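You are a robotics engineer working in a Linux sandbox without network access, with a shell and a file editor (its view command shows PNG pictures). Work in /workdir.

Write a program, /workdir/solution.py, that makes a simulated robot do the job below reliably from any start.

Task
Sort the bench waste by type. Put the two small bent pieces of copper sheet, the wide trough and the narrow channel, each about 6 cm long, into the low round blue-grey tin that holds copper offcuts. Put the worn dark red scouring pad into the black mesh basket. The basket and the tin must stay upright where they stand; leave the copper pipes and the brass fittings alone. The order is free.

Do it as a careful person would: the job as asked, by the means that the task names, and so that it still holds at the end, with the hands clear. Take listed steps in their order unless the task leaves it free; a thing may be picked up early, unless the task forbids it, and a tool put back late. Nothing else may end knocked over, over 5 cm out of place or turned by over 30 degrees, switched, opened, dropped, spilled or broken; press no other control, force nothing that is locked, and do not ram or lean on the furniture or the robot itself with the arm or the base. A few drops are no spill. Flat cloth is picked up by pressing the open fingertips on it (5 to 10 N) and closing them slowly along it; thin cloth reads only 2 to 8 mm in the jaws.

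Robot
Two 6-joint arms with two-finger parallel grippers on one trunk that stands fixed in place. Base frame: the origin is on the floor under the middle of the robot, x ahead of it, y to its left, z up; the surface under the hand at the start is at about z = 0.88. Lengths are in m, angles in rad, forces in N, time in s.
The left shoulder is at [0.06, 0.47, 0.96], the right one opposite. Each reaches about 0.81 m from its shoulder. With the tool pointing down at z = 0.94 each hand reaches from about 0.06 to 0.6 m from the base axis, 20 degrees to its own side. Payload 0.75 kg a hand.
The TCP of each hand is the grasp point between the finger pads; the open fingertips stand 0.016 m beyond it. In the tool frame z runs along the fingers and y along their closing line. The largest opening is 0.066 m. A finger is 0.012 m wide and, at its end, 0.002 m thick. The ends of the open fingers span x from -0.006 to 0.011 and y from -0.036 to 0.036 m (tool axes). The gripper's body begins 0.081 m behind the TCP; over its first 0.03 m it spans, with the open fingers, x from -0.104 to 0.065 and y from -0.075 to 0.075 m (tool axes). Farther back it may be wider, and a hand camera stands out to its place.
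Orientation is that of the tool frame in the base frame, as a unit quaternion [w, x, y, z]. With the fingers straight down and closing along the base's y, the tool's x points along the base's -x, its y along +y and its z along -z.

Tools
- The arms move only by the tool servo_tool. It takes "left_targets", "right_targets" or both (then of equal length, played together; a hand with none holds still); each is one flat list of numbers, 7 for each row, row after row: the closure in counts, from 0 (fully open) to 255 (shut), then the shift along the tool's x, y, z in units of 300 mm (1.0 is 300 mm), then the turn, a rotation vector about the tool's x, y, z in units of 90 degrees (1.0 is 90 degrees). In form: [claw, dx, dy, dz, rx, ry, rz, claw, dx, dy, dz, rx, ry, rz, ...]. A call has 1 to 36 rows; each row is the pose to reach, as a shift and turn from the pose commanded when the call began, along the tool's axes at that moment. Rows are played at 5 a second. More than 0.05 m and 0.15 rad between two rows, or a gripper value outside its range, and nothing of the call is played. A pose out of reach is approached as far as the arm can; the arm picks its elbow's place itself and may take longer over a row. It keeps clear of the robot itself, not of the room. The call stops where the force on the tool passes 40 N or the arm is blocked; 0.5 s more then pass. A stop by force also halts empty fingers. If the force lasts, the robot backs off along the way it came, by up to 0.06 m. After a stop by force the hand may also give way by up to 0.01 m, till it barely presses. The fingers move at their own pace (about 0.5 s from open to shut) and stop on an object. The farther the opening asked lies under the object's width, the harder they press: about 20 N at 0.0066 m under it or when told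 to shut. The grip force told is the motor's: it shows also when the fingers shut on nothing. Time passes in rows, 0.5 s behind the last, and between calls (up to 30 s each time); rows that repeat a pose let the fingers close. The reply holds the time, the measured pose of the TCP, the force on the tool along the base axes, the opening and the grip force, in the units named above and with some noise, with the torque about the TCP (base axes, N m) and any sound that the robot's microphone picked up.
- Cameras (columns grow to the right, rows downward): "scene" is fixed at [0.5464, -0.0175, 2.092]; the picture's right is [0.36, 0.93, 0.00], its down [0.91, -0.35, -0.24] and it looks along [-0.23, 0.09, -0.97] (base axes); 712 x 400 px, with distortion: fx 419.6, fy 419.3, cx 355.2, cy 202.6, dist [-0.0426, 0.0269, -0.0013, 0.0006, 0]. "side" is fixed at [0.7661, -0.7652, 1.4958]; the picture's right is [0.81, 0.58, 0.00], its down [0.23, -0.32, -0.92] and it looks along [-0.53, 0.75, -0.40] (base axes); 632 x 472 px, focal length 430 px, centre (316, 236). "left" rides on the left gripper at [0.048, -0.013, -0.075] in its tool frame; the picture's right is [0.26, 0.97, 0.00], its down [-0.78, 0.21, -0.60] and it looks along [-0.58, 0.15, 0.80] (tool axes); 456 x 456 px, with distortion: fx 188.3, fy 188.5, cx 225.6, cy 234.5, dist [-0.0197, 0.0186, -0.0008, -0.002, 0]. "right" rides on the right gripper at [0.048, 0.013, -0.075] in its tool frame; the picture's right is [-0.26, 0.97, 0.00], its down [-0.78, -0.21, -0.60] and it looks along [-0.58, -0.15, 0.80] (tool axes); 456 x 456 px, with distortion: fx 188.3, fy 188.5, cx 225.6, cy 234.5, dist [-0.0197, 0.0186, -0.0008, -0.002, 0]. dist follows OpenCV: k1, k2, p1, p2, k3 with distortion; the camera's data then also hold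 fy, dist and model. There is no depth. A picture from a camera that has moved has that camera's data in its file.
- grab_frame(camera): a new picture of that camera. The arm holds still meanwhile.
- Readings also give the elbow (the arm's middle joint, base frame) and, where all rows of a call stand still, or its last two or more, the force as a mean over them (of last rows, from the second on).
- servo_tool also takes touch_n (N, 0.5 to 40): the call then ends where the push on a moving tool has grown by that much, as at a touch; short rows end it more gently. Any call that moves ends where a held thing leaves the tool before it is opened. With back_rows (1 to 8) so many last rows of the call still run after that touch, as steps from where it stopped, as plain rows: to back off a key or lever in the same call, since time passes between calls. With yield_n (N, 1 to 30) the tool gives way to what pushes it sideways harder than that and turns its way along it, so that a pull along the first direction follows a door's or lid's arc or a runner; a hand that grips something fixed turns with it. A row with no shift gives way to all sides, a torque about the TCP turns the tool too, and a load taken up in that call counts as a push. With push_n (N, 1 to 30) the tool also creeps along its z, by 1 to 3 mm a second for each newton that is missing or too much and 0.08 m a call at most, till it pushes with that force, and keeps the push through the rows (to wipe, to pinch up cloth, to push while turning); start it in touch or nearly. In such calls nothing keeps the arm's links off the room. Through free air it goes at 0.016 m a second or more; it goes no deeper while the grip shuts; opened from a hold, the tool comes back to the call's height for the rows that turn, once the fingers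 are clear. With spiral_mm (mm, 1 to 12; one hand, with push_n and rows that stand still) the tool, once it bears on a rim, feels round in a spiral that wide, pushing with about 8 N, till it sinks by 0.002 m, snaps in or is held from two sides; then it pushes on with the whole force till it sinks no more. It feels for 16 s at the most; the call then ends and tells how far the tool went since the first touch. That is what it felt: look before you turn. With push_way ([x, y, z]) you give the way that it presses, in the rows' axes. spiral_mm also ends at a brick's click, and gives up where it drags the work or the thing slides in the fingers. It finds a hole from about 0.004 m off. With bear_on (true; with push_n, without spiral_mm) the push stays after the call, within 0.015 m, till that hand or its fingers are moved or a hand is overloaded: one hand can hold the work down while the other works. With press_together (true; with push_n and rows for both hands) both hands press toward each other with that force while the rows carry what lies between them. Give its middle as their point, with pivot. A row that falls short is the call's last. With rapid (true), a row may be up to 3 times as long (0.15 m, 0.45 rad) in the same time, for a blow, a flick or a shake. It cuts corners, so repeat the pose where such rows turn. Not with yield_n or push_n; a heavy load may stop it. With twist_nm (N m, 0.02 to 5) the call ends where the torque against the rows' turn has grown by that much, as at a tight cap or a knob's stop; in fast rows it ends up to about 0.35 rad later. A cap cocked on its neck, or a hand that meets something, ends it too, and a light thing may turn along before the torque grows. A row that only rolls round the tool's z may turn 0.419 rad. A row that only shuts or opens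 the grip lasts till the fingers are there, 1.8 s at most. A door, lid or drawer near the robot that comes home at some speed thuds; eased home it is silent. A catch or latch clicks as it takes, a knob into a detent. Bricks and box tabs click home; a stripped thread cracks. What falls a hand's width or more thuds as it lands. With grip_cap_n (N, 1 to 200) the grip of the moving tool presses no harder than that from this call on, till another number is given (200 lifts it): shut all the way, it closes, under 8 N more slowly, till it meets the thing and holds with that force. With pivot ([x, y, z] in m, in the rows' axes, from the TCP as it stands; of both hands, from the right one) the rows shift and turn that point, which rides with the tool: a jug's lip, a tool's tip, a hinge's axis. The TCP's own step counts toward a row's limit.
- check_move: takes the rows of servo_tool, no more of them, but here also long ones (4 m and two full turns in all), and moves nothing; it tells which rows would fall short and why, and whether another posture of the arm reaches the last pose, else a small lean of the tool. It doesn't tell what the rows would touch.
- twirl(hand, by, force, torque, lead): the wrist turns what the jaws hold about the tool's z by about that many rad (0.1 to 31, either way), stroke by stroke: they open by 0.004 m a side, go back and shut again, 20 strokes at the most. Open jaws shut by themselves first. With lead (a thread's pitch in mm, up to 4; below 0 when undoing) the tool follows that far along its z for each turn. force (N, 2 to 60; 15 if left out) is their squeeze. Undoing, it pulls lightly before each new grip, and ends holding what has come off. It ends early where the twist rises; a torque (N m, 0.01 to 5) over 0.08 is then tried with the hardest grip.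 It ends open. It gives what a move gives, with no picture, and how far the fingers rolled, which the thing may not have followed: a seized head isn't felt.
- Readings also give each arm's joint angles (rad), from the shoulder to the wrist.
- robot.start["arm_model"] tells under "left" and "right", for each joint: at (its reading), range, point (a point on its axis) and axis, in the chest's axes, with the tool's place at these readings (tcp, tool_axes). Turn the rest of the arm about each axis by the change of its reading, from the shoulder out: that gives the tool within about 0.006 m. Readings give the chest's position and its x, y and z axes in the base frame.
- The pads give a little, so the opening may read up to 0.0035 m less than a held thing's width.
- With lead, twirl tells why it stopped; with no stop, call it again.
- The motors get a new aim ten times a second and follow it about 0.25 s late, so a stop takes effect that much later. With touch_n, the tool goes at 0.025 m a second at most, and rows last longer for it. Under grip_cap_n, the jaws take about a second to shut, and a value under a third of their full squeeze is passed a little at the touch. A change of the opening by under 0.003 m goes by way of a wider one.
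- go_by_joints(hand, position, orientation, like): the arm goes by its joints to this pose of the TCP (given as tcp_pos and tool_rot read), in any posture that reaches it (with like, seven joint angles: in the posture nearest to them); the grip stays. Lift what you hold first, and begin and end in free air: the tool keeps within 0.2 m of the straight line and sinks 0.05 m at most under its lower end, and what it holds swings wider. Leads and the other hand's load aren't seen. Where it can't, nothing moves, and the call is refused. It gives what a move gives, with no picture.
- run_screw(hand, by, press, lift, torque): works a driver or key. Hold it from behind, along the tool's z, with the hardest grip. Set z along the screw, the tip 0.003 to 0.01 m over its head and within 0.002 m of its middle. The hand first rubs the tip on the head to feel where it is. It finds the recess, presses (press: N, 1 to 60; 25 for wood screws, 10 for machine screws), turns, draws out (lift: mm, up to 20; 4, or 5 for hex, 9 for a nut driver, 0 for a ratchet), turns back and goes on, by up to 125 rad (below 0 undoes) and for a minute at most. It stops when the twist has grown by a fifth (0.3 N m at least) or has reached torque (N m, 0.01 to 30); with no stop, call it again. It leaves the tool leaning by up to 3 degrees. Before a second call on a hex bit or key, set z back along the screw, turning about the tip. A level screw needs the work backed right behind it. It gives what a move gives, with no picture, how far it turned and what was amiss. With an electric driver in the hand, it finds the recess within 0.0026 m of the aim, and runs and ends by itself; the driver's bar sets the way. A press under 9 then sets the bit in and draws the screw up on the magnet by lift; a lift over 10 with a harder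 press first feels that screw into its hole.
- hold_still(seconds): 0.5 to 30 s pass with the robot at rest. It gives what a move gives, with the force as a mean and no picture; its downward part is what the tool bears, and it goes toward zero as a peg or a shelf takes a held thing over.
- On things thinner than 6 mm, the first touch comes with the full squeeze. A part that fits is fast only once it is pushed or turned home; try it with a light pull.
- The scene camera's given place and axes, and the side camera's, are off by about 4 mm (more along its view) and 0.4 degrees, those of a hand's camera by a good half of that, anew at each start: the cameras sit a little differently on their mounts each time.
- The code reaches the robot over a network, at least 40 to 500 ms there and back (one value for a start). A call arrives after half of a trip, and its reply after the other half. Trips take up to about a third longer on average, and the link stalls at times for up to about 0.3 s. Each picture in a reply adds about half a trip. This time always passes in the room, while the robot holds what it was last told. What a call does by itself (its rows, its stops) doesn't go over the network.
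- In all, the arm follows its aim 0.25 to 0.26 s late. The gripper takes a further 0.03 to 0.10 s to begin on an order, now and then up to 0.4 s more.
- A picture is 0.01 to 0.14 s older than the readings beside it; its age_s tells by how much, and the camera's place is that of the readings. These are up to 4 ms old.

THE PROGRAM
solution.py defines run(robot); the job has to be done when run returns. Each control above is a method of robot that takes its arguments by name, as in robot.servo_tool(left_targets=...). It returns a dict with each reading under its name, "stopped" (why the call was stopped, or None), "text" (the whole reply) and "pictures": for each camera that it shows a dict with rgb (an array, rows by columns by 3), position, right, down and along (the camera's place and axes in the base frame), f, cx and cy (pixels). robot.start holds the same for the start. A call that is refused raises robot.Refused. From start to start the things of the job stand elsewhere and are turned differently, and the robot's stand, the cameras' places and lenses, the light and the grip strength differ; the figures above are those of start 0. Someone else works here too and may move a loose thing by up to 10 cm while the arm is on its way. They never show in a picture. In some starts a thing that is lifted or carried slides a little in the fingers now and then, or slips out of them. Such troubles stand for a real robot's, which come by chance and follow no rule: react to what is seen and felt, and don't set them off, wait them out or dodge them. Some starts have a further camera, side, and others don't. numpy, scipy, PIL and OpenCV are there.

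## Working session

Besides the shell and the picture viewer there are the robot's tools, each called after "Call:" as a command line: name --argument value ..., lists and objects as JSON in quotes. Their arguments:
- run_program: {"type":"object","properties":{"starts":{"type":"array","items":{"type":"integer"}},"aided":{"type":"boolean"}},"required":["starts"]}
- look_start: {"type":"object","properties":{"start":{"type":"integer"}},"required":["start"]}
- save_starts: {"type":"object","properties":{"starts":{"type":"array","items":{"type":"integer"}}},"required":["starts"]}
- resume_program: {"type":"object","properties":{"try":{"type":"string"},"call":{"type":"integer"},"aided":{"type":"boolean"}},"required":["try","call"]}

Start 0 reads:
time_s: 0.0
left_tcp_pos: [0.3006, 0.4704, 1.1573]
left_tool_rot: [-0.004, 0.001, 1.0, -0.001]
left_ft_force: [0.3, 0.6, 0.2]
left_ft_torque: [0.01, 0.02, 0.02]
left_finger_gap: 0.066
left_grip_force: 0.1
left_joint angles: [-0.002, -0.335, 0.0, 1.587, 0.002, 1.901, -0.003]
left_elbow: [0.0164, 0.4681, 1.2624]
right_tcp_pos: [0.3003, -0.4699, 1.1585]
right_tool_rot: [-0.003, -0.002, 1.0, 0.001]
right_ft_force: [0.4, -0.6, 0.1]
right_ft_torque: [0.01, -0.03, 0.01]
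right_finger_gap: 0.0659
right_grip_force: 0.1
right_joint angles: [-0.002, -0.337, 0.0, 1.583, 0.002, 1.901, -0.005]
right_elbow: [0.0189, -0.4711, 1.259]
chest position: [0.0001, -0.0001, 0.96]
chest axes: [[1.0, 0.0, 0.0], [0.0, 1.0, 0.0], [0.0, 0.0, 1.0]]
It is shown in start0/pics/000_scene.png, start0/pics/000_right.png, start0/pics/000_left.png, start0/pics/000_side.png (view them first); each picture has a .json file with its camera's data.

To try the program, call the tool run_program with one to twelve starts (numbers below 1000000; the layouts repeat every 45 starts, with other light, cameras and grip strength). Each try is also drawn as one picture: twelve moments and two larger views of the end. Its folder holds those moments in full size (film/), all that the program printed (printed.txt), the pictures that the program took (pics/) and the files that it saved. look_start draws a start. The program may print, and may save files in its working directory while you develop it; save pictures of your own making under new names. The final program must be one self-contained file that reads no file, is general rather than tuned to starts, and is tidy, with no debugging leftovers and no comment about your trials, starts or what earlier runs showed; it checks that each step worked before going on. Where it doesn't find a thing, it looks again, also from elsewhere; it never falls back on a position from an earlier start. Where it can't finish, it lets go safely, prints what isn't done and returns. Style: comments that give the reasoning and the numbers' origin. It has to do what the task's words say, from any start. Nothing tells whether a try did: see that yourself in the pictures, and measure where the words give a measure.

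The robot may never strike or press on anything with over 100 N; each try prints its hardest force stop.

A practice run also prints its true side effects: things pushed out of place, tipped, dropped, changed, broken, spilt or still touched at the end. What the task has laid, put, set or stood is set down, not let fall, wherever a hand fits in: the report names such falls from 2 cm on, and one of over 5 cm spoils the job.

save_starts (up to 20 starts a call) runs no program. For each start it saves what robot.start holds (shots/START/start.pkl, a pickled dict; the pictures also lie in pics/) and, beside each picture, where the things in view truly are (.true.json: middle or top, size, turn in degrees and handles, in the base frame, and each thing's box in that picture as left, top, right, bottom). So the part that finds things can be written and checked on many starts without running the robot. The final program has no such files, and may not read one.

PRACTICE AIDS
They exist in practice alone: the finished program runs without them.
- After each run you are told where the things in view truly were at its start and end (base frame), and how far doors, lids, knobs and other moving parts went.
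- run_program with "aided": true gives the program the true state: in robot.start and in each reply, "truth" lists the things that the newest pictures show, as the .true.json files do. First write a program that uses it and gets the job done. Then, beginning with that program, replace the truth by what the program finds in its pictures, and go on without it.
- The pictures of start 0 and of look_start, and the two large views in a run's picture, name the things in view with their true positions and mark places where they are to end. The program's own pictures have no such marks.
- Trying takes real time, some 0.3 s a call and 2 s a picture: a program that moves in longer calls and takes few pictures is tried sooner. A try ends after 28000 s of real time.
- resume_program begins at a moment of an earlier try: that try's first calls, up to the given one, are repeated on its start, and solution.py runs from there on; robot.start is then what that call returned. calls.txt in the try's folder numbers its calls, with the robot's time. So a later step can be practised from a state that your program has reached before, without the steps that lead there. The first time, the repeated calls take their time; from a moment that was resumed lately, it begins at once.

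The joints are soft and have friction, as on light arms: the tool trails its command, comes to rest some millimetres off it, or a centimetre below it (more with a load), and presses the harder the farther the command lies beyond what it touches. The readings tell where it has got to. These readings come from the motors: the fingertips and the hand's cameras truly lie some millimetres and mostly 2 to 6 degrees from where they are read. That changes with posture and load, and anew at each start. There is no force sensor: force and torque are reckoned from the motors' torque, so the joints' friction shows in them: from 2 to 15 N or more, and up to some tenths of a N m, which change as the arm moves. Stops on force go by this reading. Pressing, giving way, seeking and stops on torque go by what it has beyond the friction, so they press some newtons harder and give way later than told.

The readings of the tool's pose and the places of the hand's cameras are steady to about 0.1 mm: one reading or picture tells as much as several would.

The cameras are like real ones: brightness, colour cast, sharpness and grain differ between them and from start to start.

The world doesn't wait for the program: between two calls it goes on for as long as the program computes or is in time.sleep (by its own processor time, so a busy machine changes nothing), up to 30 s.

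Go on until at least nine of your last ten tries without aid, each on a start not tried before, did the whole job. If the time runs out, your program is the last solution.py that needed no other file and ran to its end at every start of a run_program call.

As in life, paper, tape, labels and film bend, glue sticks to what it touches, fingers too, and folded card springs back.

```bash
cd /workdir; ls -laR . | head -50; for f in start0/pics/*.json; do echo $f; cat $f; echo; done; nproc; free -g; python3 -c "import cv2,scipy,numpy;print(cv2.__version__,scipy.__version__,numpy.__version__)"; pip list 2>/dev/null
```

```text
.:
total 16
drwxr-xr-x  4 agent agent 4096 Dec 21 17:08 .
drwxr-xr-x 22 root  root  4096 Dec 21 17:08 ..
drwxr-xr-x  2 agent agent 4096 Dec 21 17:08 pics
drwxr-xr-x  3 agent agent 4096 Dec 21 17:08 start0

./pics:
total 8
drwxr-xr-x 2 agent agent 4096 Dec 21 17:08 .
drwxr-xr-x 4 agent agent 4096 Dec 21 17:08 ..

./start0:
total 12
drwxr-xr-x 3 agent agent 4096 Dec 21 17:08 .
drwxr-xr-x 4 agent agent 4096 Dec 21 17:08 ..
drwxr-xr-x 2 agent agent 4096 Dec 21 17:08 pics

./start0/pics:
total 1484
drwxr-xr-x 2 agent agent   4096 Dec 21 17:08 .
drwxr-xr-x 3 agent agent   4096 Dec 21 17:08 ..
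-rw-r--r-- 1 agent agent    277 Jan  1  1970 000_left.json
-rw-r--r-- 1 agent agent 294950 Jan  1  1970 000_left.png
-rw-r--r-- 1 agent agent    277 Jan  1  1970 000_right.json
-rw-r--r-- 1 agent agent 299003 Jan  1  1970 000_right.png
-rw-r--r-- 1 agent agent    276 Jan  1  1970 000_scene.json
-rw-r--r-- 1 agent agent 448669 Jan  1  1970 000_scene.png
-rw-r--r-- 1 agent agent    198 Jan  1  1970 000_side.json
-rw-r--r-- 1 agent agent 443775 Jan  1  1970 000_side.png
start0/pics/000_left.json
{"position": [0.2532, 0.4578, 1.2336], "right": [-0.2551, 0.9669, 0.0021], "down": [0.7802, 0.2045, 0.5911], "along": [0.5711, 0.1524, -0.8066], "f": 188.3, "cx": 225.6, "cy": 234.5, "fy": 188.5, "dist": [-0.0197, 0.0186, -0.0008, -0.002, 0], "model": "radial", "age_s": 0.043}
start0/pics/000_right.json
{"position": [0.2525, -0.4579, 1.234], "right": [0.2521, 0.9677, 0.002], "down": [0.7796, -0.2043, 0.5921], "along": [0.5733, -0.1477, -0.8059], "f": 188.3, "cx": 225.6, "cy": 234.5, "fy": 188.5, "dist": [-0.0197, 0.0186, -0.0008, -0.002, 0], "model": "radial", "age_s": 0.034}
start0/pics/000_scene.json
{"position": [0.5464, -0.0175, 2.092], "right": [0.3583, 0.9336, 0.0], "down": [0.9052, -0.3474, -0.2447], "along": [-0.2285, 0.0877, -0.9696], "f": 419.6, "cx": 355.2, "cy": 202.6, "fy": 419.3, "dist": [-0.0426, 0.0269, -0.0013, 0.0006, 0], "model": "radial", "age_s": 0.123}
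start0/pics/000_side.json
{"position": [0.7661, -0.7652, 1.4958], "right": [0.8148, 0.5798, 0.0], "down": [0.2302, -0.3236, -0.9178], "along": [-0.5321, 0.7478, -0.3971], "f": 429.7, "cx": 316.0, "cy": 236.0, "age_s": 0.118}
2
               total        used        free      shared  buff/cache   available
Mem:               3           0           3           0           0           3
Swap:              0           0           0
4.12.0 1.16.1 2.3.5
```

View /workdir/start0/pics/000_scene.png

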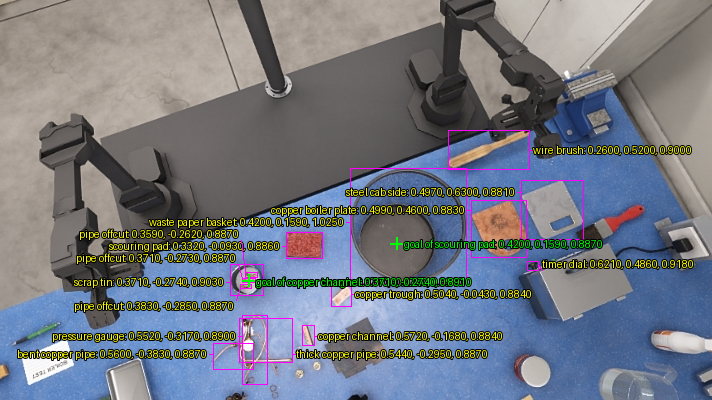

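View /workdir/start0/pics/000_right.png

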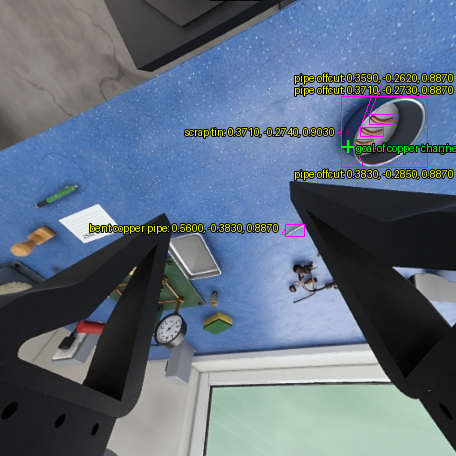

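View /workdir/start0/pics/000_left.png

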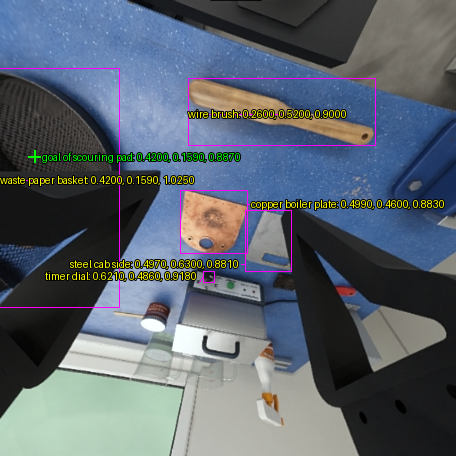

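View /workdir/start0/pics/000_side.png

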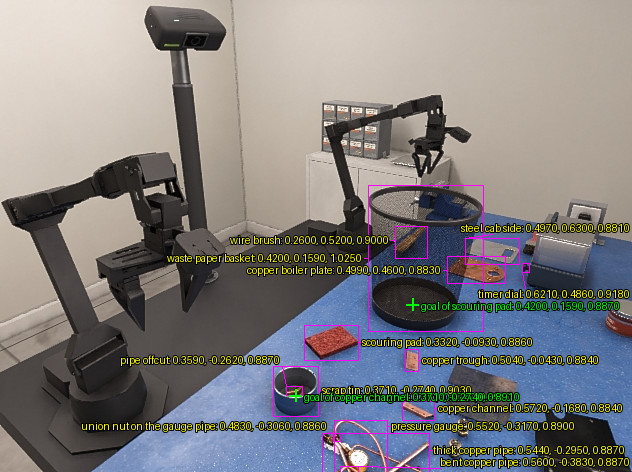

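Call:
save_starts --starts '[0,1,2,3,4,5,6,7,8,9,10,11,12,13,14,15,16,17,18,19]'

```text
shots/0: start.pkl, pics/000_scene.true.json, pics/000_right.true.json, pics/000_left.true.json, pics/000_side.true.json
shots/1: start.pkl, pics/000_scene.true.json, pics/000_right.true.json, pics/000_left.true.json, pics/000_side.true.json
shots/2: start.pkl, pics/000_scene.true.json, pics/000_right.true.json, pics/000_left.true.json, pics/000_side.true.json
shots/3: start.pkl, pics/000_scene.true.json, pics/000_right.true.json, pics/000_left.true.json, pics/000_side.true.json
shots/4: start.pkl, pics/000_scene.true.json, pics/000_right.true.json, pics/000_left.true.json, pics/000_side.true.json
shots/5: start.pkl, pics/000_scene.true.json, pics/000_right.true.json, pics/000_left.true.json, pics/000_side.true.json
shots/6: start.pkl, pics/000_scene.true.json, pics/000_right.true.json, pics/000_left.true.json, pics/000_side.true.json
shots/7: start.pkl, pics/000_scene.true.json, pics/000_right.true.json, pics/000_left.true.json, pics/000_side.true.json
shots/8: start.pkl, pics/000_scene.true.json, pics/000_right.true.json, pics/000_left.true.json, pics/000_side.true.json
shots/9: start.pkl, pics/000_scene.true.json, pics/000_right.true.json, pics/000_left.true.json, pics/000_side.true.json
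shots/10: start.pkl, pics/000_scene.true.json, pics/000_right.true.json, pics/000_left.true.json, pics/000_side.true.json
shots/11: start.pkl, pics/000_scene.true.json, pics/000_right.true.json, pics/000_left.true.json, pics/000_side.true.json
shots/12: start.pkl, pics/000_scene.true.json, pics/000_right.true.json, pics/000_left.true.json, pics/000_side.true.json
shots/13: start.pkl, pics/000_scene.true.json, pics/000_right.true.json, pics/000_left.true.json, pics/000_side.true.json
shots/14: start.pkl, pics/000_scene.true.json, pics/000_right.true.json, pics/000_left.true.json, pics/000_side.true.json
shots/15: start.pkl, pics/000_scene.true.json, pics/000_right.true.json, pics/000_left.true.json, pics/000_side.true.json
shots/16: start.pkl, pics/000_scene.true.json, pics/000_right.true.json, pics/000_left.true.json, pics/000_side.true.json
shots/17: start.pkl, pics/000_scene.true.json, pics/000_right.true.json, pics/000_left.true.json, pics/000_side.true.json
shots/18: start.pkl, pics/000_scene.true.json, pics/000_right.true.json, pics/000_left.true.json, pics/000_side.true.json
shots/19: start.pkl, pics/000_scene.true.json, pics/000_right.true.json, pics/000_left.true.json, pics/000_side.true.json
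```

```bash
cd /workdir; ls -R shots/0; cat shots/0/pics/000_scene.true.json; python3 -c "
import pickle
d=pickle.load(open('shots/0/start.pkl','rb'))
for k,v in d.items():
    if k!='pictures': print(k,':',v)
for k,v in d['pictures'].items(): print(k,{a:b for a,b in v.items() if a!='rgb'})
"
```

```text
shots/0:
pics
start.pkl

shots/0/pics:
000_left.json
000_left.png
000_left.true.json
000_right.json
000_right.png
000_right.true.json
000_scene.json
000_scene.png
000_scene.true.json
000_side.json
000_side.png
000_side.true.json
{"time_s": 0.0, "things": [{"name": "copper trough", "centre": [0.504, -0.043, 0.884], "size": [0.048, 0.063, 0.01], "yaw": 49.0, "tilt": 27, "foot_top_z": [0.864, 0.904], "box": [331, 286, 351, 306]}, {"name": "scrap tin", "centre": [0.371, -0.274, 0.903], "size": [0.084, 0.082, 0.045], "yaw": 46.0, "tilt": 0, "foot_top_z": [0.88, 0.925], "box": [230, 264, 263, 295]}, {"name": "copper channel", "centre": [0.572, -0.168, 0.884], "size": [0.057, 0.029, 0.008], "yaw": 166.0, "tilt": 1, "foot_top_z": [0.879, 0.888], "box": [302, 325, 314, 345]}, {"name": "scouring pad", "centre": [0.332, -0.093, 0.886], "corners": [[0.383, -0.061, 0.886], [0.32, -0.034, 0.886], [0.281, -0.125, 0.886], [0.344, -0.152, 0.886]], "top_z": 0.892, "box": [286, 232, 322, 258]}, {"name": "waste paper basket", "centre": [0.42, 0.159, 1.025], "size": [0.26, 0.26, 0.29], "yaw": -6.0, "tilt": 0, "foot_top_z": [0.88, 1.17], "box": [350, 168, 466, 283]}, {"name": "wire brush", "centre": [0.26, 0.52, 0.9], "size": [0.266, 0.03, 0.04], "yaw": -88.0, "tilt": 0, "foot_top_z": [0.88, 0.92], "handles": [[0.257, 0.596, 0.913]], "box": [448, 130, 529, 169]}, {"name": "copper boiler plate", "centre": [0.499, 0.46, 0.883], "size": [0.13, 0.149, 0.006], "yaw": -90.0, "tilt": 0, "foot_top_z":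 [0.88, 0.887], "box": [471, 200, 526, 257]}, {"name": "pipe offcut", "centre": [0.383, -0.285, 0.887], "size": [0.034, 0.017, 0.008], "yaw": 46.0, "tilt": 0, "foot_top_z": [0.883, 0.891], "box": [240, 284, 251, 288]}, {"name": "pipe offcut", "centre": [0.371, -0.273, 0.887], "size": [0.034, 0.017, 0.008], "yaw": 46.0, "tilt": 0, "foot_top_z": [0.883, 0.891], "box": [242, 278, 255, 282]}, {"name": "pipe offcut", "centre": [0.359, -0.262, 0.887], "size": [0.034, 0.017, 0.008], "yaw": 46.0, "tilt": 0, "foot_top_z": [0.883, 0.891], "box": [245, 272, 257, 277]}, {"name": "union nut on the gauge pipe", "centre": [0.483, -0.306, 0.886], "size": [0.012, 0.011, 0.012], "yaw": -89.0, "tilt": 7, "foot_top_z": [0.879, 0.893]}, {"name": "steel cab side", "centre": [0.497, 0.63, 0.881], "size": [0.14, 0.145, 0.003], "yaw": -90.0, "tilt": 0, "foot_top_z": [0.88, 0.883], "box": [521, 180, 583, 239]}, {"name": "pressure gauge", "centre": [0.552, -0.317, 0.89], "size": [0.101, 0.162, 0.019], "yaw": -89.0, "tilt": 5, "foot_top_z": [0.873, 0.907], "box": [242, 315, 267, 384]}, {"name": "bent copper pipe", "centre": [0.56, -0.383, 0.887], "size": [0.101, 0.077, 0.015], "yaw": -90.0, "tilt": 1, "foot_top_z": [0.879, 0.896], "box": [213, 343, 253, 369]}, {"name": "thick copper pipe", "centre": [0.544, -0.295, 0.887], "size": [0.134, 0.155, 0.015], "yaw": -90.0, "tilt": 1, "foot_top_z": [0.879, 0.896], "box": [239, 318, 292, 362]}, {"name": "timer dial", "centre": [0.621, 0.486, 0.918], "handles": [[0.618, 0.486, 0.918]], "moves": "turns", "axis": [1.0, 0.0, 0.0], "pivot": [0.634, 0.486, 0.918], "now": 0.0, "shut_open": [0.0, 120.0], "box": [527, 261, 538, 270]}]}stopped : None
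text : time_s: 0.0
left_tcp_pos: [0.3006, 0.4704, 1.1573]
left_tool_rot: [-0.004, 0.001, 1.0, -0.001]
left_ft_force: [0.3, 0.6, 0.2]
left_ft_torque: [0.01, 0.02, 0.02]
left_finger_gap: 0.066
left_grip_force: 0.1
left_joint angles: [-0.002, -0.335, 0.0, 1.587, 0.002, 1.901, -0.003]
left_elbow: [0.0164, 0.4681, 1.2624]
right_tcp_pos: [0.3003, -0.4699, 1.1585]
right_tool_rot: [-0.003, -0.002, 1.0, 0.001]
right_ft_force: [0.4, -0.6, 0.1]
right_ft_torque: [0.01, -0.03, 0.01]
right_finger_gap: 0.0659
right_grip_force: 0.1
right_joint angles: [-0.002, -0.337, 0.0, 1.583, 0.002, 1.901, -0.005]
right_elbow: [0.0189, -0.4711, 1.259]
chest position: [0.0001, -0.0001, 0.96]
chest axes: [[1.0, 0.0, 0.0], [0.0, 1.0, 0.0], [0.0, 0.0, 1.0]]
time_s : 0.0
left_tcp_pos : [0.3006, 0.4704, 1.1573]
left_tool_rot : [-0.004, 0.001, 1.0, -0.001]
left_ft_force : [0.3, 0.6, 0.2]
left_ft_torque : [0.01, 0.02, 0.02]
left_finger_gap : 0.066
left_grip_force : 0.1
left_joint angles : [-0.002, -0.335, 0.0, 1.587, 0.002, 1.901, -0.003]
left_elbow : [0.0164, 0.4681, 1.2624]
right_tcp_pos : [0.3003, -0.4699, 1.1585]
right_tool_rot : [-0.003, -0.002, 1.0, 0.001]
right_ft_force : [0.4, -0.6, 0.1]
right_ft_torque : [0.01, -0.03, 0.01]
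right_finger_gap : 0.0659
right_grip_force : 0.1
right_joint angles : [-0.002, -0.337, 0.0, 1.583, 0.002, 1.901, -0.005]
right_elbow : [0.0189, -0.4711, 1.259]
chest position : [0.0001, -0.0001, 0.96]
chest axes : [[1.0, 0.0, 0.0], [0.0, 1.0, 0.0], [0.0, 0.0, 1.0]]
arm_model : {'left': {'at': [-0.00175, -0.33545, 0.0, 1.58616, 0.00105, 1.90014, -0.00401], 'range': [[-3.05433, 3.05433], [-1.81514, 1.22173], [0.0, 0.0], [0.03491, 3.10669], [-3.05433, 3.05433], [-1.8326, 2.19911], [-3.05433, 3.05433]], 'point': [[0.06, 0.47, -0.048], [0.06, 0.47, 0.0], [0.06, 0.47, 0.0], [0.0175, 0.4699, 0.3029], [0.2073, 0.4703, 0.3658], [0.3022, 0.4704, 0.3973], [0.3013, 0.4703, 0.2925]], 'axis': [[0.0, 0.0, -1.0], [-0.0017, 1.0, 0.0], [0.0, 0.0, 0.0], [-0.0017, 1.0, 0.0], [-0.9492, -0.0016, -0.3146], [-0.0014, 1.0, -0.001], [0.0093, 0.001, 1.0]], 'slides': [False, False, False, False, False, False, False], 'tcp': [0.3005, 0.4702, 0.1975], 'tool_axes': [[-1.0, 0.0018, 0.0085], [0.0018, 1.0, -0.0011], [-0.0085, -0.001, -1.0]]}, 'right': {'at': [-0.0014, -0.33615, 0.0, 1.58354, 0.00227, 1.90101, -0.00454], 'range': [[-3.05433, 3.05433], [-1.81514, 1.22173], [0.0, 0.0], [0.03491, 3.10669], [-3.05433, 3.05433], [-1.8326, 2.19911], [-3.05433, 3.05433]], 'point': [[0.06, -0.47, -0.0481], [0.06, -0.47, 0.0], [0.06, -0.47, 0.0], [0.0173, -0.4699, 0.3029], [0.2069, -0.4702, 0.3664], [0.3017, -0.4704, 0.3982], [0.301, -0.4701, 0.2934]], 'axis': [[0.0, 0.0, 1.0], [0.0015, 1.0, 0.0], [0.0, 0.0, 0.0], [0.0015, 1.0, 0.0], [0.9482, -0.0014, 0.3177], [0.0007, 1.0, 0.0022], [-0.007, 0.0022, -1.0]], 'slides': [False, False, False, False, False, False, False], 'tcp': [0.3004, -0.4699, 0.1984], 'tool_axes': [[-1.0, -0.0031, 0.0062], [-0.003, 1.0, 0.0022], [-0.0062, 0.0022, -1.0]]}}
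scene {'position': array([ 0.5464, -0.0175,  2.092 ]), 'right': array([0.3583, 0.9336, 0.    ]), 'down': array([ 0.9052, -0.3474, -0.2447]), 'along': array([-0.2285,  0.0877, -0.9696]), 'f': 419.6, 'cx': 355.2, 'cy': 202.6, 'fy': 419.3, 'dist': array([-0.0426,  0.0269, -0.0013,  0.0006,  0.    ]), 'model': 'radial', 'age_s': 0.123}
right {'position': array([ 0.2525, -0.4579,  1.234 ]), 'right': array([0.2521, 0.9677, 0.002 ]), 'down': array([ 0.7796, -0.2043,  0.5921]), 'along': array([ 0.5733, -0.1477, -0.8059]), 'f': 188.3, 'cx': 225.6, 'cy': 234.5, 'fy': 188.5, 'dist': array([-0.0197,  0.0186, -0.0008, -0.002 ,  0.    ]), 'model': 'radial', 'age_s': 0.034}
left {'position': array([0.2532, 0.4578, 1.2336]), 'right': array([-0.2551,  0.9669,  0.0021]), 'down': array([0.7802, 0.2045, 0.5911]), 'along': array([ 0.5711,  0.1524, -0.8066]), 'f': 188.3, 'cx': 225.6, 'cy': 234.5, 'fy': 188.5, 'dist': array([-0.0197,  0.0186, -0.0008, -0.002 ,  0.    ]), 'model': 'radial', 'age_s': 0.043}
side {'position': array([ 0.7661, -0.7652,  1.4958]), 'right': array([0.8148, 0.5798, 0.    ]), 'down': array([ 0.2302, -0.3236, -0.9178]), 'along': array([-0.5321,  0.7478, -0.3971]), 'f': 429.7, 'cx': 316.0, 'cy': 236.0, 'age_s': 0.118}
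```

```bash
cd /workdir; mkdir -p dev view; cat > dev/mont.py <<'E'
import sys,cv2,numpy as np
def mont(files,out,cols,scale=1.0,labels=None):
    ims=[]
    for i,f in enumerate(files):
        im=cv2.imread(f) if isinstance(f,str) else f
        if im is None: continue
        im=cv2.resize(im,None,fx=scale,fy=scale,interpolation=cv2.INTER_AREA if scale<1 else cv2.INTER_CUBIC)
        l=labels[i] if labels else (f if isinstance(f,str) else str(i))
        cv2.putText(im,l[-40:],(3,14),0,0.45,(0,0,0),3);cv2.putText(im,l[-40:],(3,14),0,0.45,(0,255,255),1)
        ims.append(im)
    h=max(i.shape[0] for i in ims);w=max(i.shape[1] for i in ims)
    rows=(len(ims)+cols-1)//cols
    M=np.zeros((rows*h,cols*w,3),np.uint8)
    for k,im in enumerate(ims):
        M[(k//cols)*h:(k//cols)*h+im.shape[0],(k%cols)*w:(k%cols)*w+im.shape[1]]=im
    cv2.imwrite(out,M)
if __name__=='__main__':
    mont(sys.argv[4:],sys.argv[1],int(sys.argv[2]),float(sys.argv[3]))
E
python3 dev/mont.py view/a.png 2 1 shots/{0,1,2,3,4,5}/pics/000_scene.png
python3 dev/mont.py view/b.png 2 1 shots/{6,7,8,9,10,11}/pics/000_scene.png
python3 - <<'E'
import json,pickle
for s in range(20):
    t=json.load(open(f'shots/{s}/pics/000_scene.true.json'))['things']
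    d=pickle.load(open(f'shots/{s}/start.pkl','rb'))
    o=f'{s:2d} '
    for n in ['copper trough','copper channel','scouring pad','scrap tin','waste paper basket']:
        x=[a for a in t if a['name']==n]
        o+= (f"{n[-7:]} {x[0]['centre']} {x[0].get('yaw')} {x[0].get('tilt')}| " if x else f'{n} MISSING| ')
    print(o)
    print('    ',d['pictures']['scene']['position'],d['pictures']['scene']['along'],d['pictures']['scene']['f'],list(d['pictures']),d['right_tcp_pos'],d['chest position'])
E
```

```text
 0  trough [0.504, -0.043, 0.884] 49.0 27| channel [0.572, -0.168, 0.884] 166.0 1| ing pad [0.332, -0.093, 0.886] None None| rap tin [0.371, -0.274, 0.903] 46.0 0|  basket [0.42, 0.159, 1.025] -6.0 0| 
     [ 0.5464 -0.0175  2.092 ] [-0.2285  0.0877 -0.9696] 419.6 ['scene', 'right', 'left', 'side'] [0.3003, -0.4699, 1.1585] [0.0001, -0.0001, 0.96]
 1  trough [0.605, -0.065, 0.884] -87.0 27| channel [0.532, -0.061, 0.884] 103.0 1| ing pad [0.293, -0.137, 0.886] None None| rap tin [0.373, -0.335, 0.903] -120.0 0|  basket [0.418, 0.136, 1.025] 89.0 0| 
     [ 0.2945 -0.2509  2.0882] [ 0.0484  0.2454 -0.9682] 410.8 ['scene', 'right', 'left', 'side'] [0.3007, -0.4703, 1.1581] [-0.0, 0.0, 0.9598]
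 2  trough [0.511, 0.039, 0.884] 105.0 27| channel [0.514, -0.04, 0.884] -61.0 1| ing pad [0.296, -0.036, 0.886] None None| rap tin [0.401, -0.325, 0.903] -15.0 0|  basket [0.427, 0.235, 1.025] -94.0 0| 
     [ 0.2935 -0.1762  2.1072] [ 0.0126  0.217  -0.9761] 369.4 ['scene', 'right', 'left', 'side'] [0.3005, -0.4695, 1.158] [-0.0002, 0.0, 0.9601]
 3  trough [0.483, -0.042, 0.884] 169.0 27| channel [0.485, -0.127, 0.884] 64.0 1| ing pad [0.256, -0.063, 0.886] None None| rap tin [0.289, -0.224, 0.903] 43.0 0|  basket [0.36, 0.225, 1.025] 131.0 0| 
     [0.4104 0.1325 2.0919] [-0.1654 -0.0513 -0.9849] 491.3 ['scene', 'right', 'left', 'side'] [0.3005, -0.4705, 1.1585] [-0.0, -0.0, 0.9601]
 4  trough [0.551, 0.095, 0.884] 80.0 27| channel [0.528, 0.009, 0.884] 171.0 1| ing pad [0.338, 0.047, 0.886] None None| rap tin [0.369, -0.144, 0.903] -1.0 0|  basket [0.438, 0.295, 1.025] -102.0 0| 
     [0.6071 0.1188 2.0687] [-0.2729 -0.0873 -0.9581] 513.0 ['scene', 'right', 'left', 'side'] [0.3005, -0.4701, 1.1581] [-0.0001, -0.0001, 0.96]
 5  trough [0.584, -0.094, 0.884] 175.0 27| channel [0.52, -0.12, 0.884] -90.0 1| ing pad [0.31, -0.044, 0.886] None None| rap tin [0.365, -0.333, 0.903] 24.0 0|  basket [0.378, 0.243, 1.025] -169.0 0| 
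     [-5.0000e-04  4.6900e-02  2.0539e+00] [ 0.3314 -0.0407 -0.9426] 513.0 ['scene', 'right', 'left', 'side'] [0.3007, -0.4696, 1.1585] [0.0001, -0.0001, 0.9599]
 6  trough [0.494, -0.111, 0.884] -108.0 27| channel [0.552, -0.231, 0.884] 126.0 1| ing pad [0.275, -0.164, 0.886] None None| rap tin [0.274, -0.427, 0.903] -67.0 0|  basket [0.448, 0.175, 1.025] -96.0 0| 
     [0.0982 0.0263 2.1631] [ 0.2158 -0.0876 -0.9725] 513.0 ['scene', 'right', 'left', 'side'] [0.3005, -0.4691, 1.1585] [-0.0001, -0.0001, 0.9599]
 7  trough [0.526, -0.034, 0.884] 5.0 27| channel [0.556, -0.131, 0.884] 84.0 1| ing pad [0.399, -0.067, 0.886] None None| rap tin [0.252, -0.241, 0.903] 126.0 0|  basket [0.381, 0.228, 1.025] 28.0 0| 
     [ 0.3634 -0.053   2.1106] [-0.1164  0.0909 -0.989 ] 390.5 ['scene', 'right', 'left', 'side'] [0.3004, -0.4698, 1.1588] [0.0, 0.0001, 0.96]
 8  trough [0.472, -0.089, 0.884] 20.0 27| channel [0.471, -0.183, 0.884] -160.0 1| ing pad [0.346, -0.036, 0.886] None None| rap tin [0.294, -0.379, 0.903] -46.0 0|  basket [0.365, 0.226, 1.025] -174.0 0| 
     [0.2103 0.1684 2.143 ] [ 0.0368 -0.1755 -0.9838] 376.5 ['scene', 'right', 'left', 'side'] [0.3006, -0.4704, 1.1581] [0.0, -0.0002, 0.9601]
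 9  trough [0.535, -0.025, 0.884] 72.0 27| channel [0.54, -0.139, 0.884] -22.0 1| ing pad [0.444, -0.02, 0.886] None None| rap tin [0.327, -0.132, 0.903] 106.0 0|  basket [0.405, 0.263, 1.025] 167.0 0| 
     [0.2967 0.0998 2.107 ] [ 0.0169  0.0317 -0.9994] 513.0 ['scene', 'right', 'left', 'side'] [0.3008, -0.4699, 1.1582] [-0.0001, 0.0001, 0.9601]
10  trough [0.482, 0.053, 0.884] -2.0 27| channel [0.509, -0.052, 0.884] -111.0 1| ing pad [0.365, 0.031, 0.886] None None| rap tin [0.305, -0.219, 0.903] 104.0 0|  basket [0.39, 0.279, 1.025] -107.0 0| 
     [0.4227 0.1797 2.0854] [-0.1899 -0.0922 -0.9775] 462.7 ['scene', 'right', 'left', 'side'] [0.3005, -0.4702, 1.1584] [0.0, -0.0, 0.96]
11  trough [0.531, -0.003, 0.884] 174.0 27| channel [0.569, -0.082, 0.884] 3.0 1| ing pad [0.281, -0.042, 0.886] None None| rap tin [0.312, -0.168, 0.903] 29.0 0|  basket [0.423, 0.212, 1.025] 86.0 0| 
     [0.6019 0.0585 2.0633] [-0.2966 -0.0472 -0.9538] 513.0 ['scene', 'right', 'left', 'side'] [0.3004, -0.4703, 1.1588] [-0.0001, -0.0003, 0.9601]
12  trough [0.582, -0.071, 0.884] -82.0 27| channel [0.513, -0.135, 0.884] 169.0 1| ing pad [0.332, -0.097, 0.886] None None| rap tin [0.364, -0.281, 0.903] 113.0 0|  basket [0.404, 0.268, 1.025] -84.0 0| 
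     [ 0.3482 -0.2041  2.0954] [-0.0181  0.2766 -0.9608] 356.6 ['scene', 'right', 'left', 'side'] [0.3006, -0.47, 1.158] [-0.0, -0.0001, 0.9599]
13  trough [0.61, -0.007, 0.884] 30.0 27| channel [0.577, -0.087, 0.884] -34.0 1| ing pad [0.488, -0.086, 0.886] None None| rap tin [0.387, -0.219, 0.903] 130.0 0|  basket [0.456, 0.203, 1.025] -92.0 0| 
     [0.3949 0.196  2.0982] [-0.0547 -0.1655 -0.9847] 487.7 ['scene', 'right', 'left', 'side'] [0.3007, -0.4701, 1.1585] [0.0001, -0.0003, 0.9601]
14  trough [0.508, -0.049, 0.884] -88.0 27| channel [0.464, 0.021, 0.884] -39.0 1| ing pad [0.313, 0.023, 0.886] None None| rap tin [0.256, -0.245, 0.903] 52.0 0|  basket [0.383, 0.255, 1.025] -177.0 0| 
     [ 0.1315 -0.0473  2.1011] [ 0.1108  0.1192 -0.9867] 338.7 ['scene', 'right', 'left', 'side'] [0.3007, -0.4699, 1.1582] [-0.0001, -0.0002, 0.9599]
15  trough [0.486, -0.071, 0.884] -167.0 27| channel [0.546, -0.162, 0.884] 70.0 1| ing pad [0.292, -0.117, 0.886] None None| rap tin [0.394, -0.278, 0.903] 98.0 0|  basket [0.392, 0.174, 1.025] 72.0 0| 
     [0.1532 0.1596 2.0868] [ 0.1545 -0.1566 -0.9755] 478.8 ['scene', 'right', 'left', 'side'] [0.3005, -0.4704, 1.1584] [0.0002, 0.0, 0.9599]
16  trough [0.46, -0.036, 0.884] -93.0 27| channel [0.548, -0.091, 0.884] -172.0 1| ing pad [0.254, -0.156, 0.886] None None| rap tin [0.333, -0.301, 0.903] 159.0 0|  basket [0.376, 0.234, 1.025] 99.0 0| 
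     [0.0944 0.0327 2.0901] [ 0.1998 -0.0681 -0.9775] 513.0 ['scene', 'right', 'left', 'side'] [0.3001, -0.4699, 1.1585] [0.0, -0.0, 0.96]
17  trough [0.502, -0.011, 0.884] -101.0 27| channel [0.483, -0.148, 0.884] -109.0 1| ing pad [0.386, -0.126, 0.886] None None| rap tin [0.288, -0.369, 0.903] 109.0 0|  basket [0.413, 0.195, 1.025] 12.0 0| 
     [0.3009 0.0731 2.1405] [-0.0108 -0.0907 -0.9958] 384.8 ['scene', 'right', 'left', 'side'] [0.3001, -0.4703, 1.1583] [0.0, 0.0002, 0.9598]
18  trough [0.589, -0.14, 0.884] 86.0 27| channel [0.566, -0.065, 0.884] -71.0 1| ing pad [0.493, -0.092, 0.886] None None| rap tin [0.374, -0.277, 0.903] 151.0 0|  basket [0.498, 0.16, 1.025] -6.0 0| 
     [0.4631 0.1463 2.1058] [-0.1433 -0.1753 -0.974 ] 508.1 ['scene', 'right', 'left', 'side'] [0.3003, -0.4701, 1.1586] [-0.0, 0.0, 0.9599]
19  trough [0.584, -0.068, 0.884] 121.0 27| channel [0.658, -0.195, 0.884] 6.0 1| ing pad [0.426, -0.088, 0.886] None None| rap tin [0.417, -0.301, 0.903] -63.0 0|  basket [0.472, 0.177, 1.025] -148.0 0| 
     [ 0.4855 -0.0427  2.128 ] [-0.1191  0.0338 -0.9923] 422.1 ['scene', 'right', 'left', 'side'] [0.3005, -0.47, 1.1585] [0.0002, 0.0, 0.96]
```

View /workdir/view/a.png

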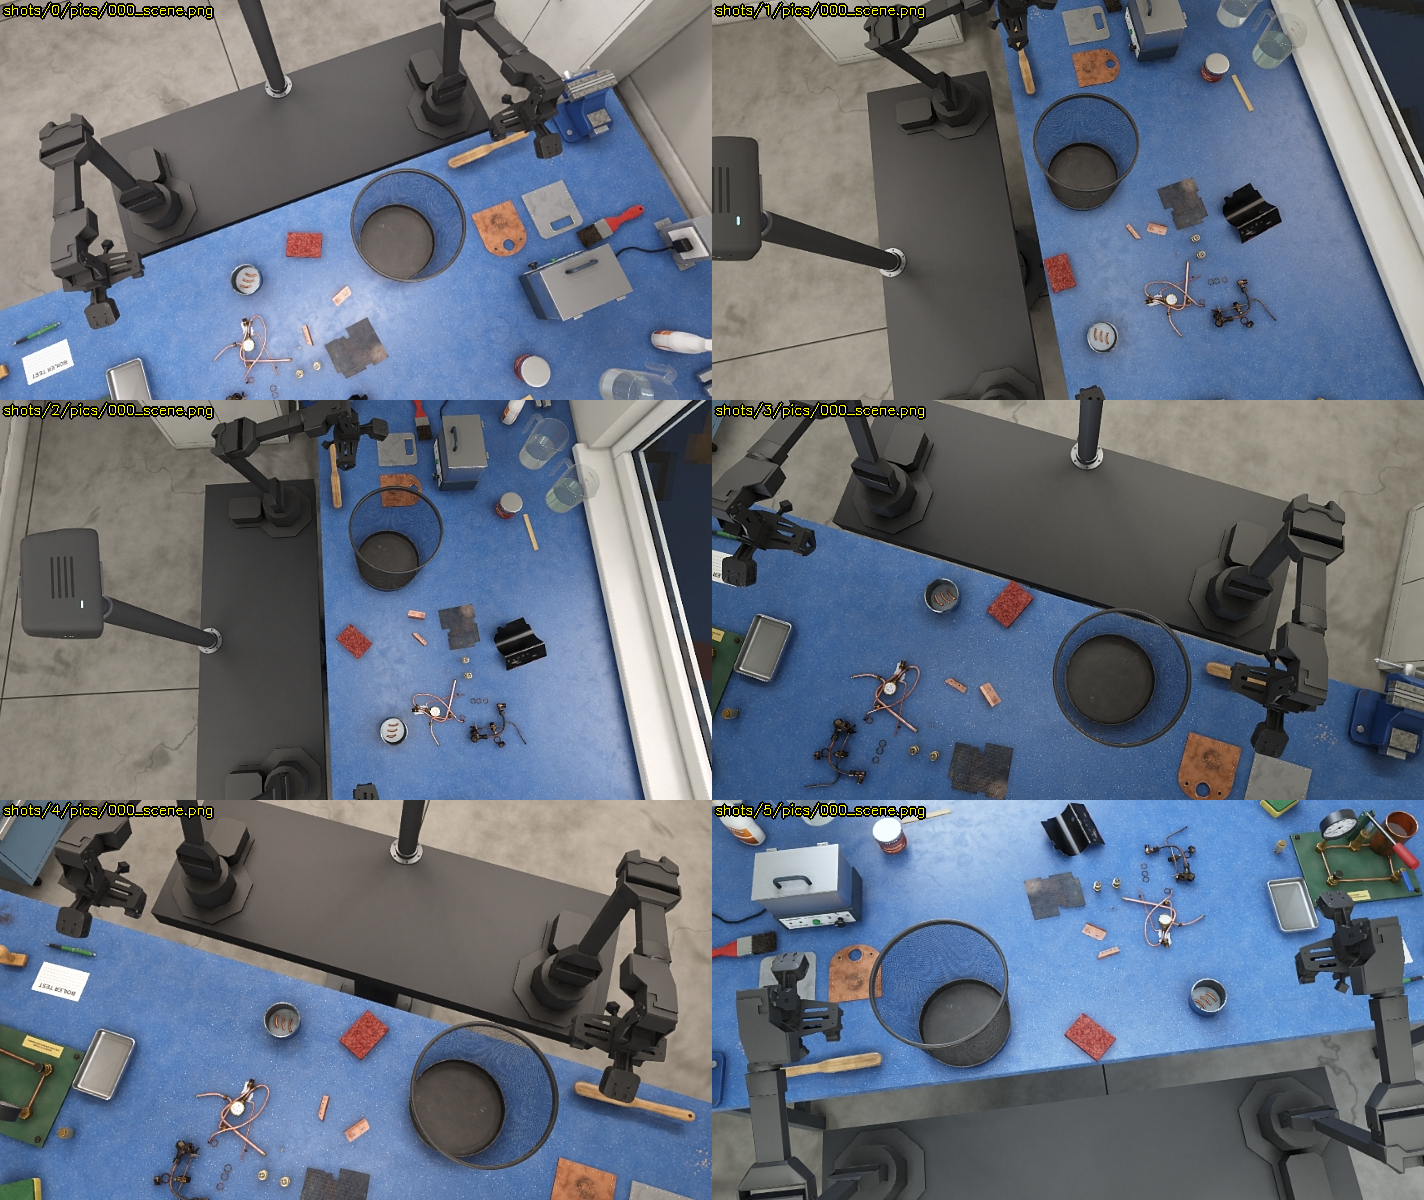

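View /workdir/view/b.png

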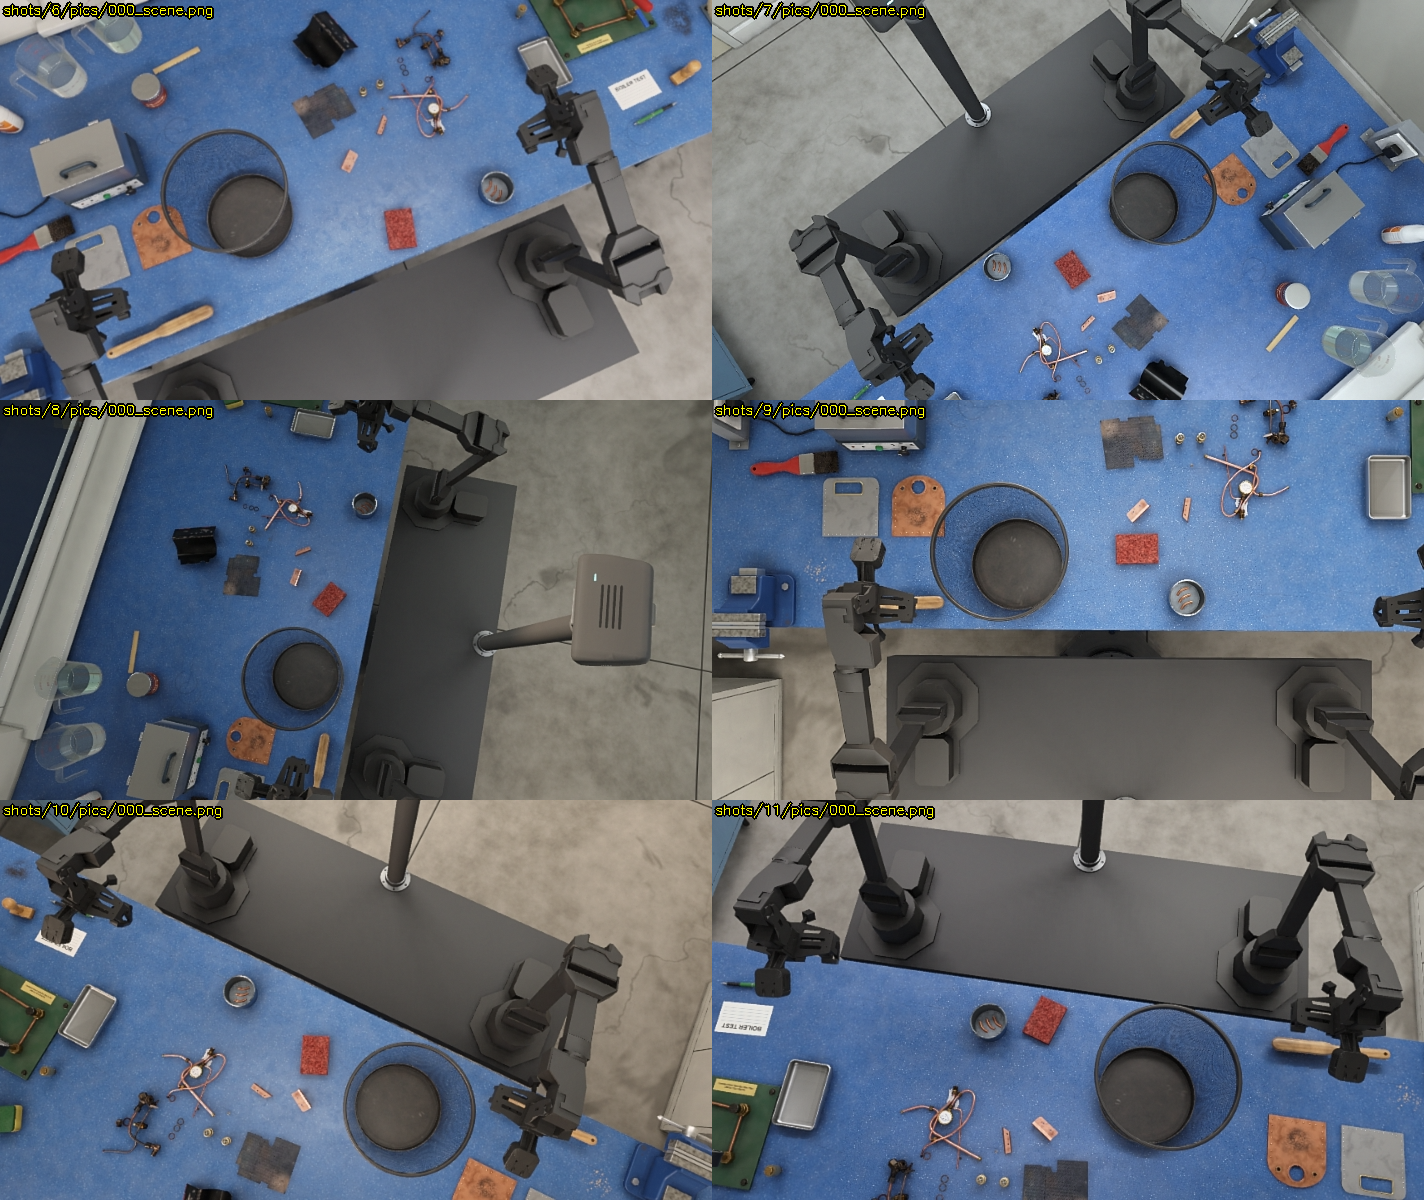

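Call:
save_starts --starts '[20,21,22,23,24,25,26,27,28,29,30,31,32,33,34]'

```text
shots/20: start.pkl, pics/000_scene.true.json, pics/000_right.true.json, pics/000_left.true.json, pics/000_side.true.json
shots/21: start.pkl, pics/000_scene.true.json, pics/000_right.true.json, pics/000_left.true.json, pics/000_side.true.json
shots/22: start.pkl, pics/000_scene.true.json, pics/000_right.true.json, pics/000_left.true.json, pics/000_side.true.json
shots/23: start.pkl, pics/000_scene.true.json, pics/000_right.true.json, pics/000_left.true.json, pics/000_side.true.json
shots/24: start.pkl, pics/000_scene.true.json, pics/000_right.true.json, pics/000_left.true.json, pics/000_side.true.json
shots/25: start.pkl, pics/000_scene.true.json, pics/000_right.true.json, pics/000_left.true.json, pics/000_side.true.json
shots/26: start.pkl, pics/000_scene.true.json, pics/000_right.true.json, pics/000_left.true.json, pics/000_side.true.json
shots/27: start.pkl, pics/000_scene.true.json, pics/000_right.true.json, pics/000_left.true.json, pics/000_side.true.json
shots/28: start.pkl, pics/000_scene.true.json, pics/000_right.true.json, pics/000_left.true.json, pics/000_side.true.json
shots/29: start.pkl, pics/000_scene.true.json, pics/000_right.true.json, pics/000_left.true.json, pics/000_side.true.json
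shots/30: start.pkl, pics/000_scene.true.json, pics/000_right.true.json, pics/000_left.true.json, pics/000_side.true.json
shots/31: start.pkl, pics/000_scene.true.json, pics/000_right.true.json, pics/000_left.true.json, pics/000_side.true.json
shots/32: start.pkl, pics/000_scene.true.json, pics/000_right.true.json, pics/000_left.true.json, pics/000_side.true.json
shots/33: start.pkl, pics/000_scene.true.json, pics/000_right.true.json, pics/000_left.true.json, pics/000_side.true.json
shots/34: start.pkl, pics/000_scene.true.json, pics/000_right.true.json, pics/000_left.true.json, pics/000_side.true.json
```

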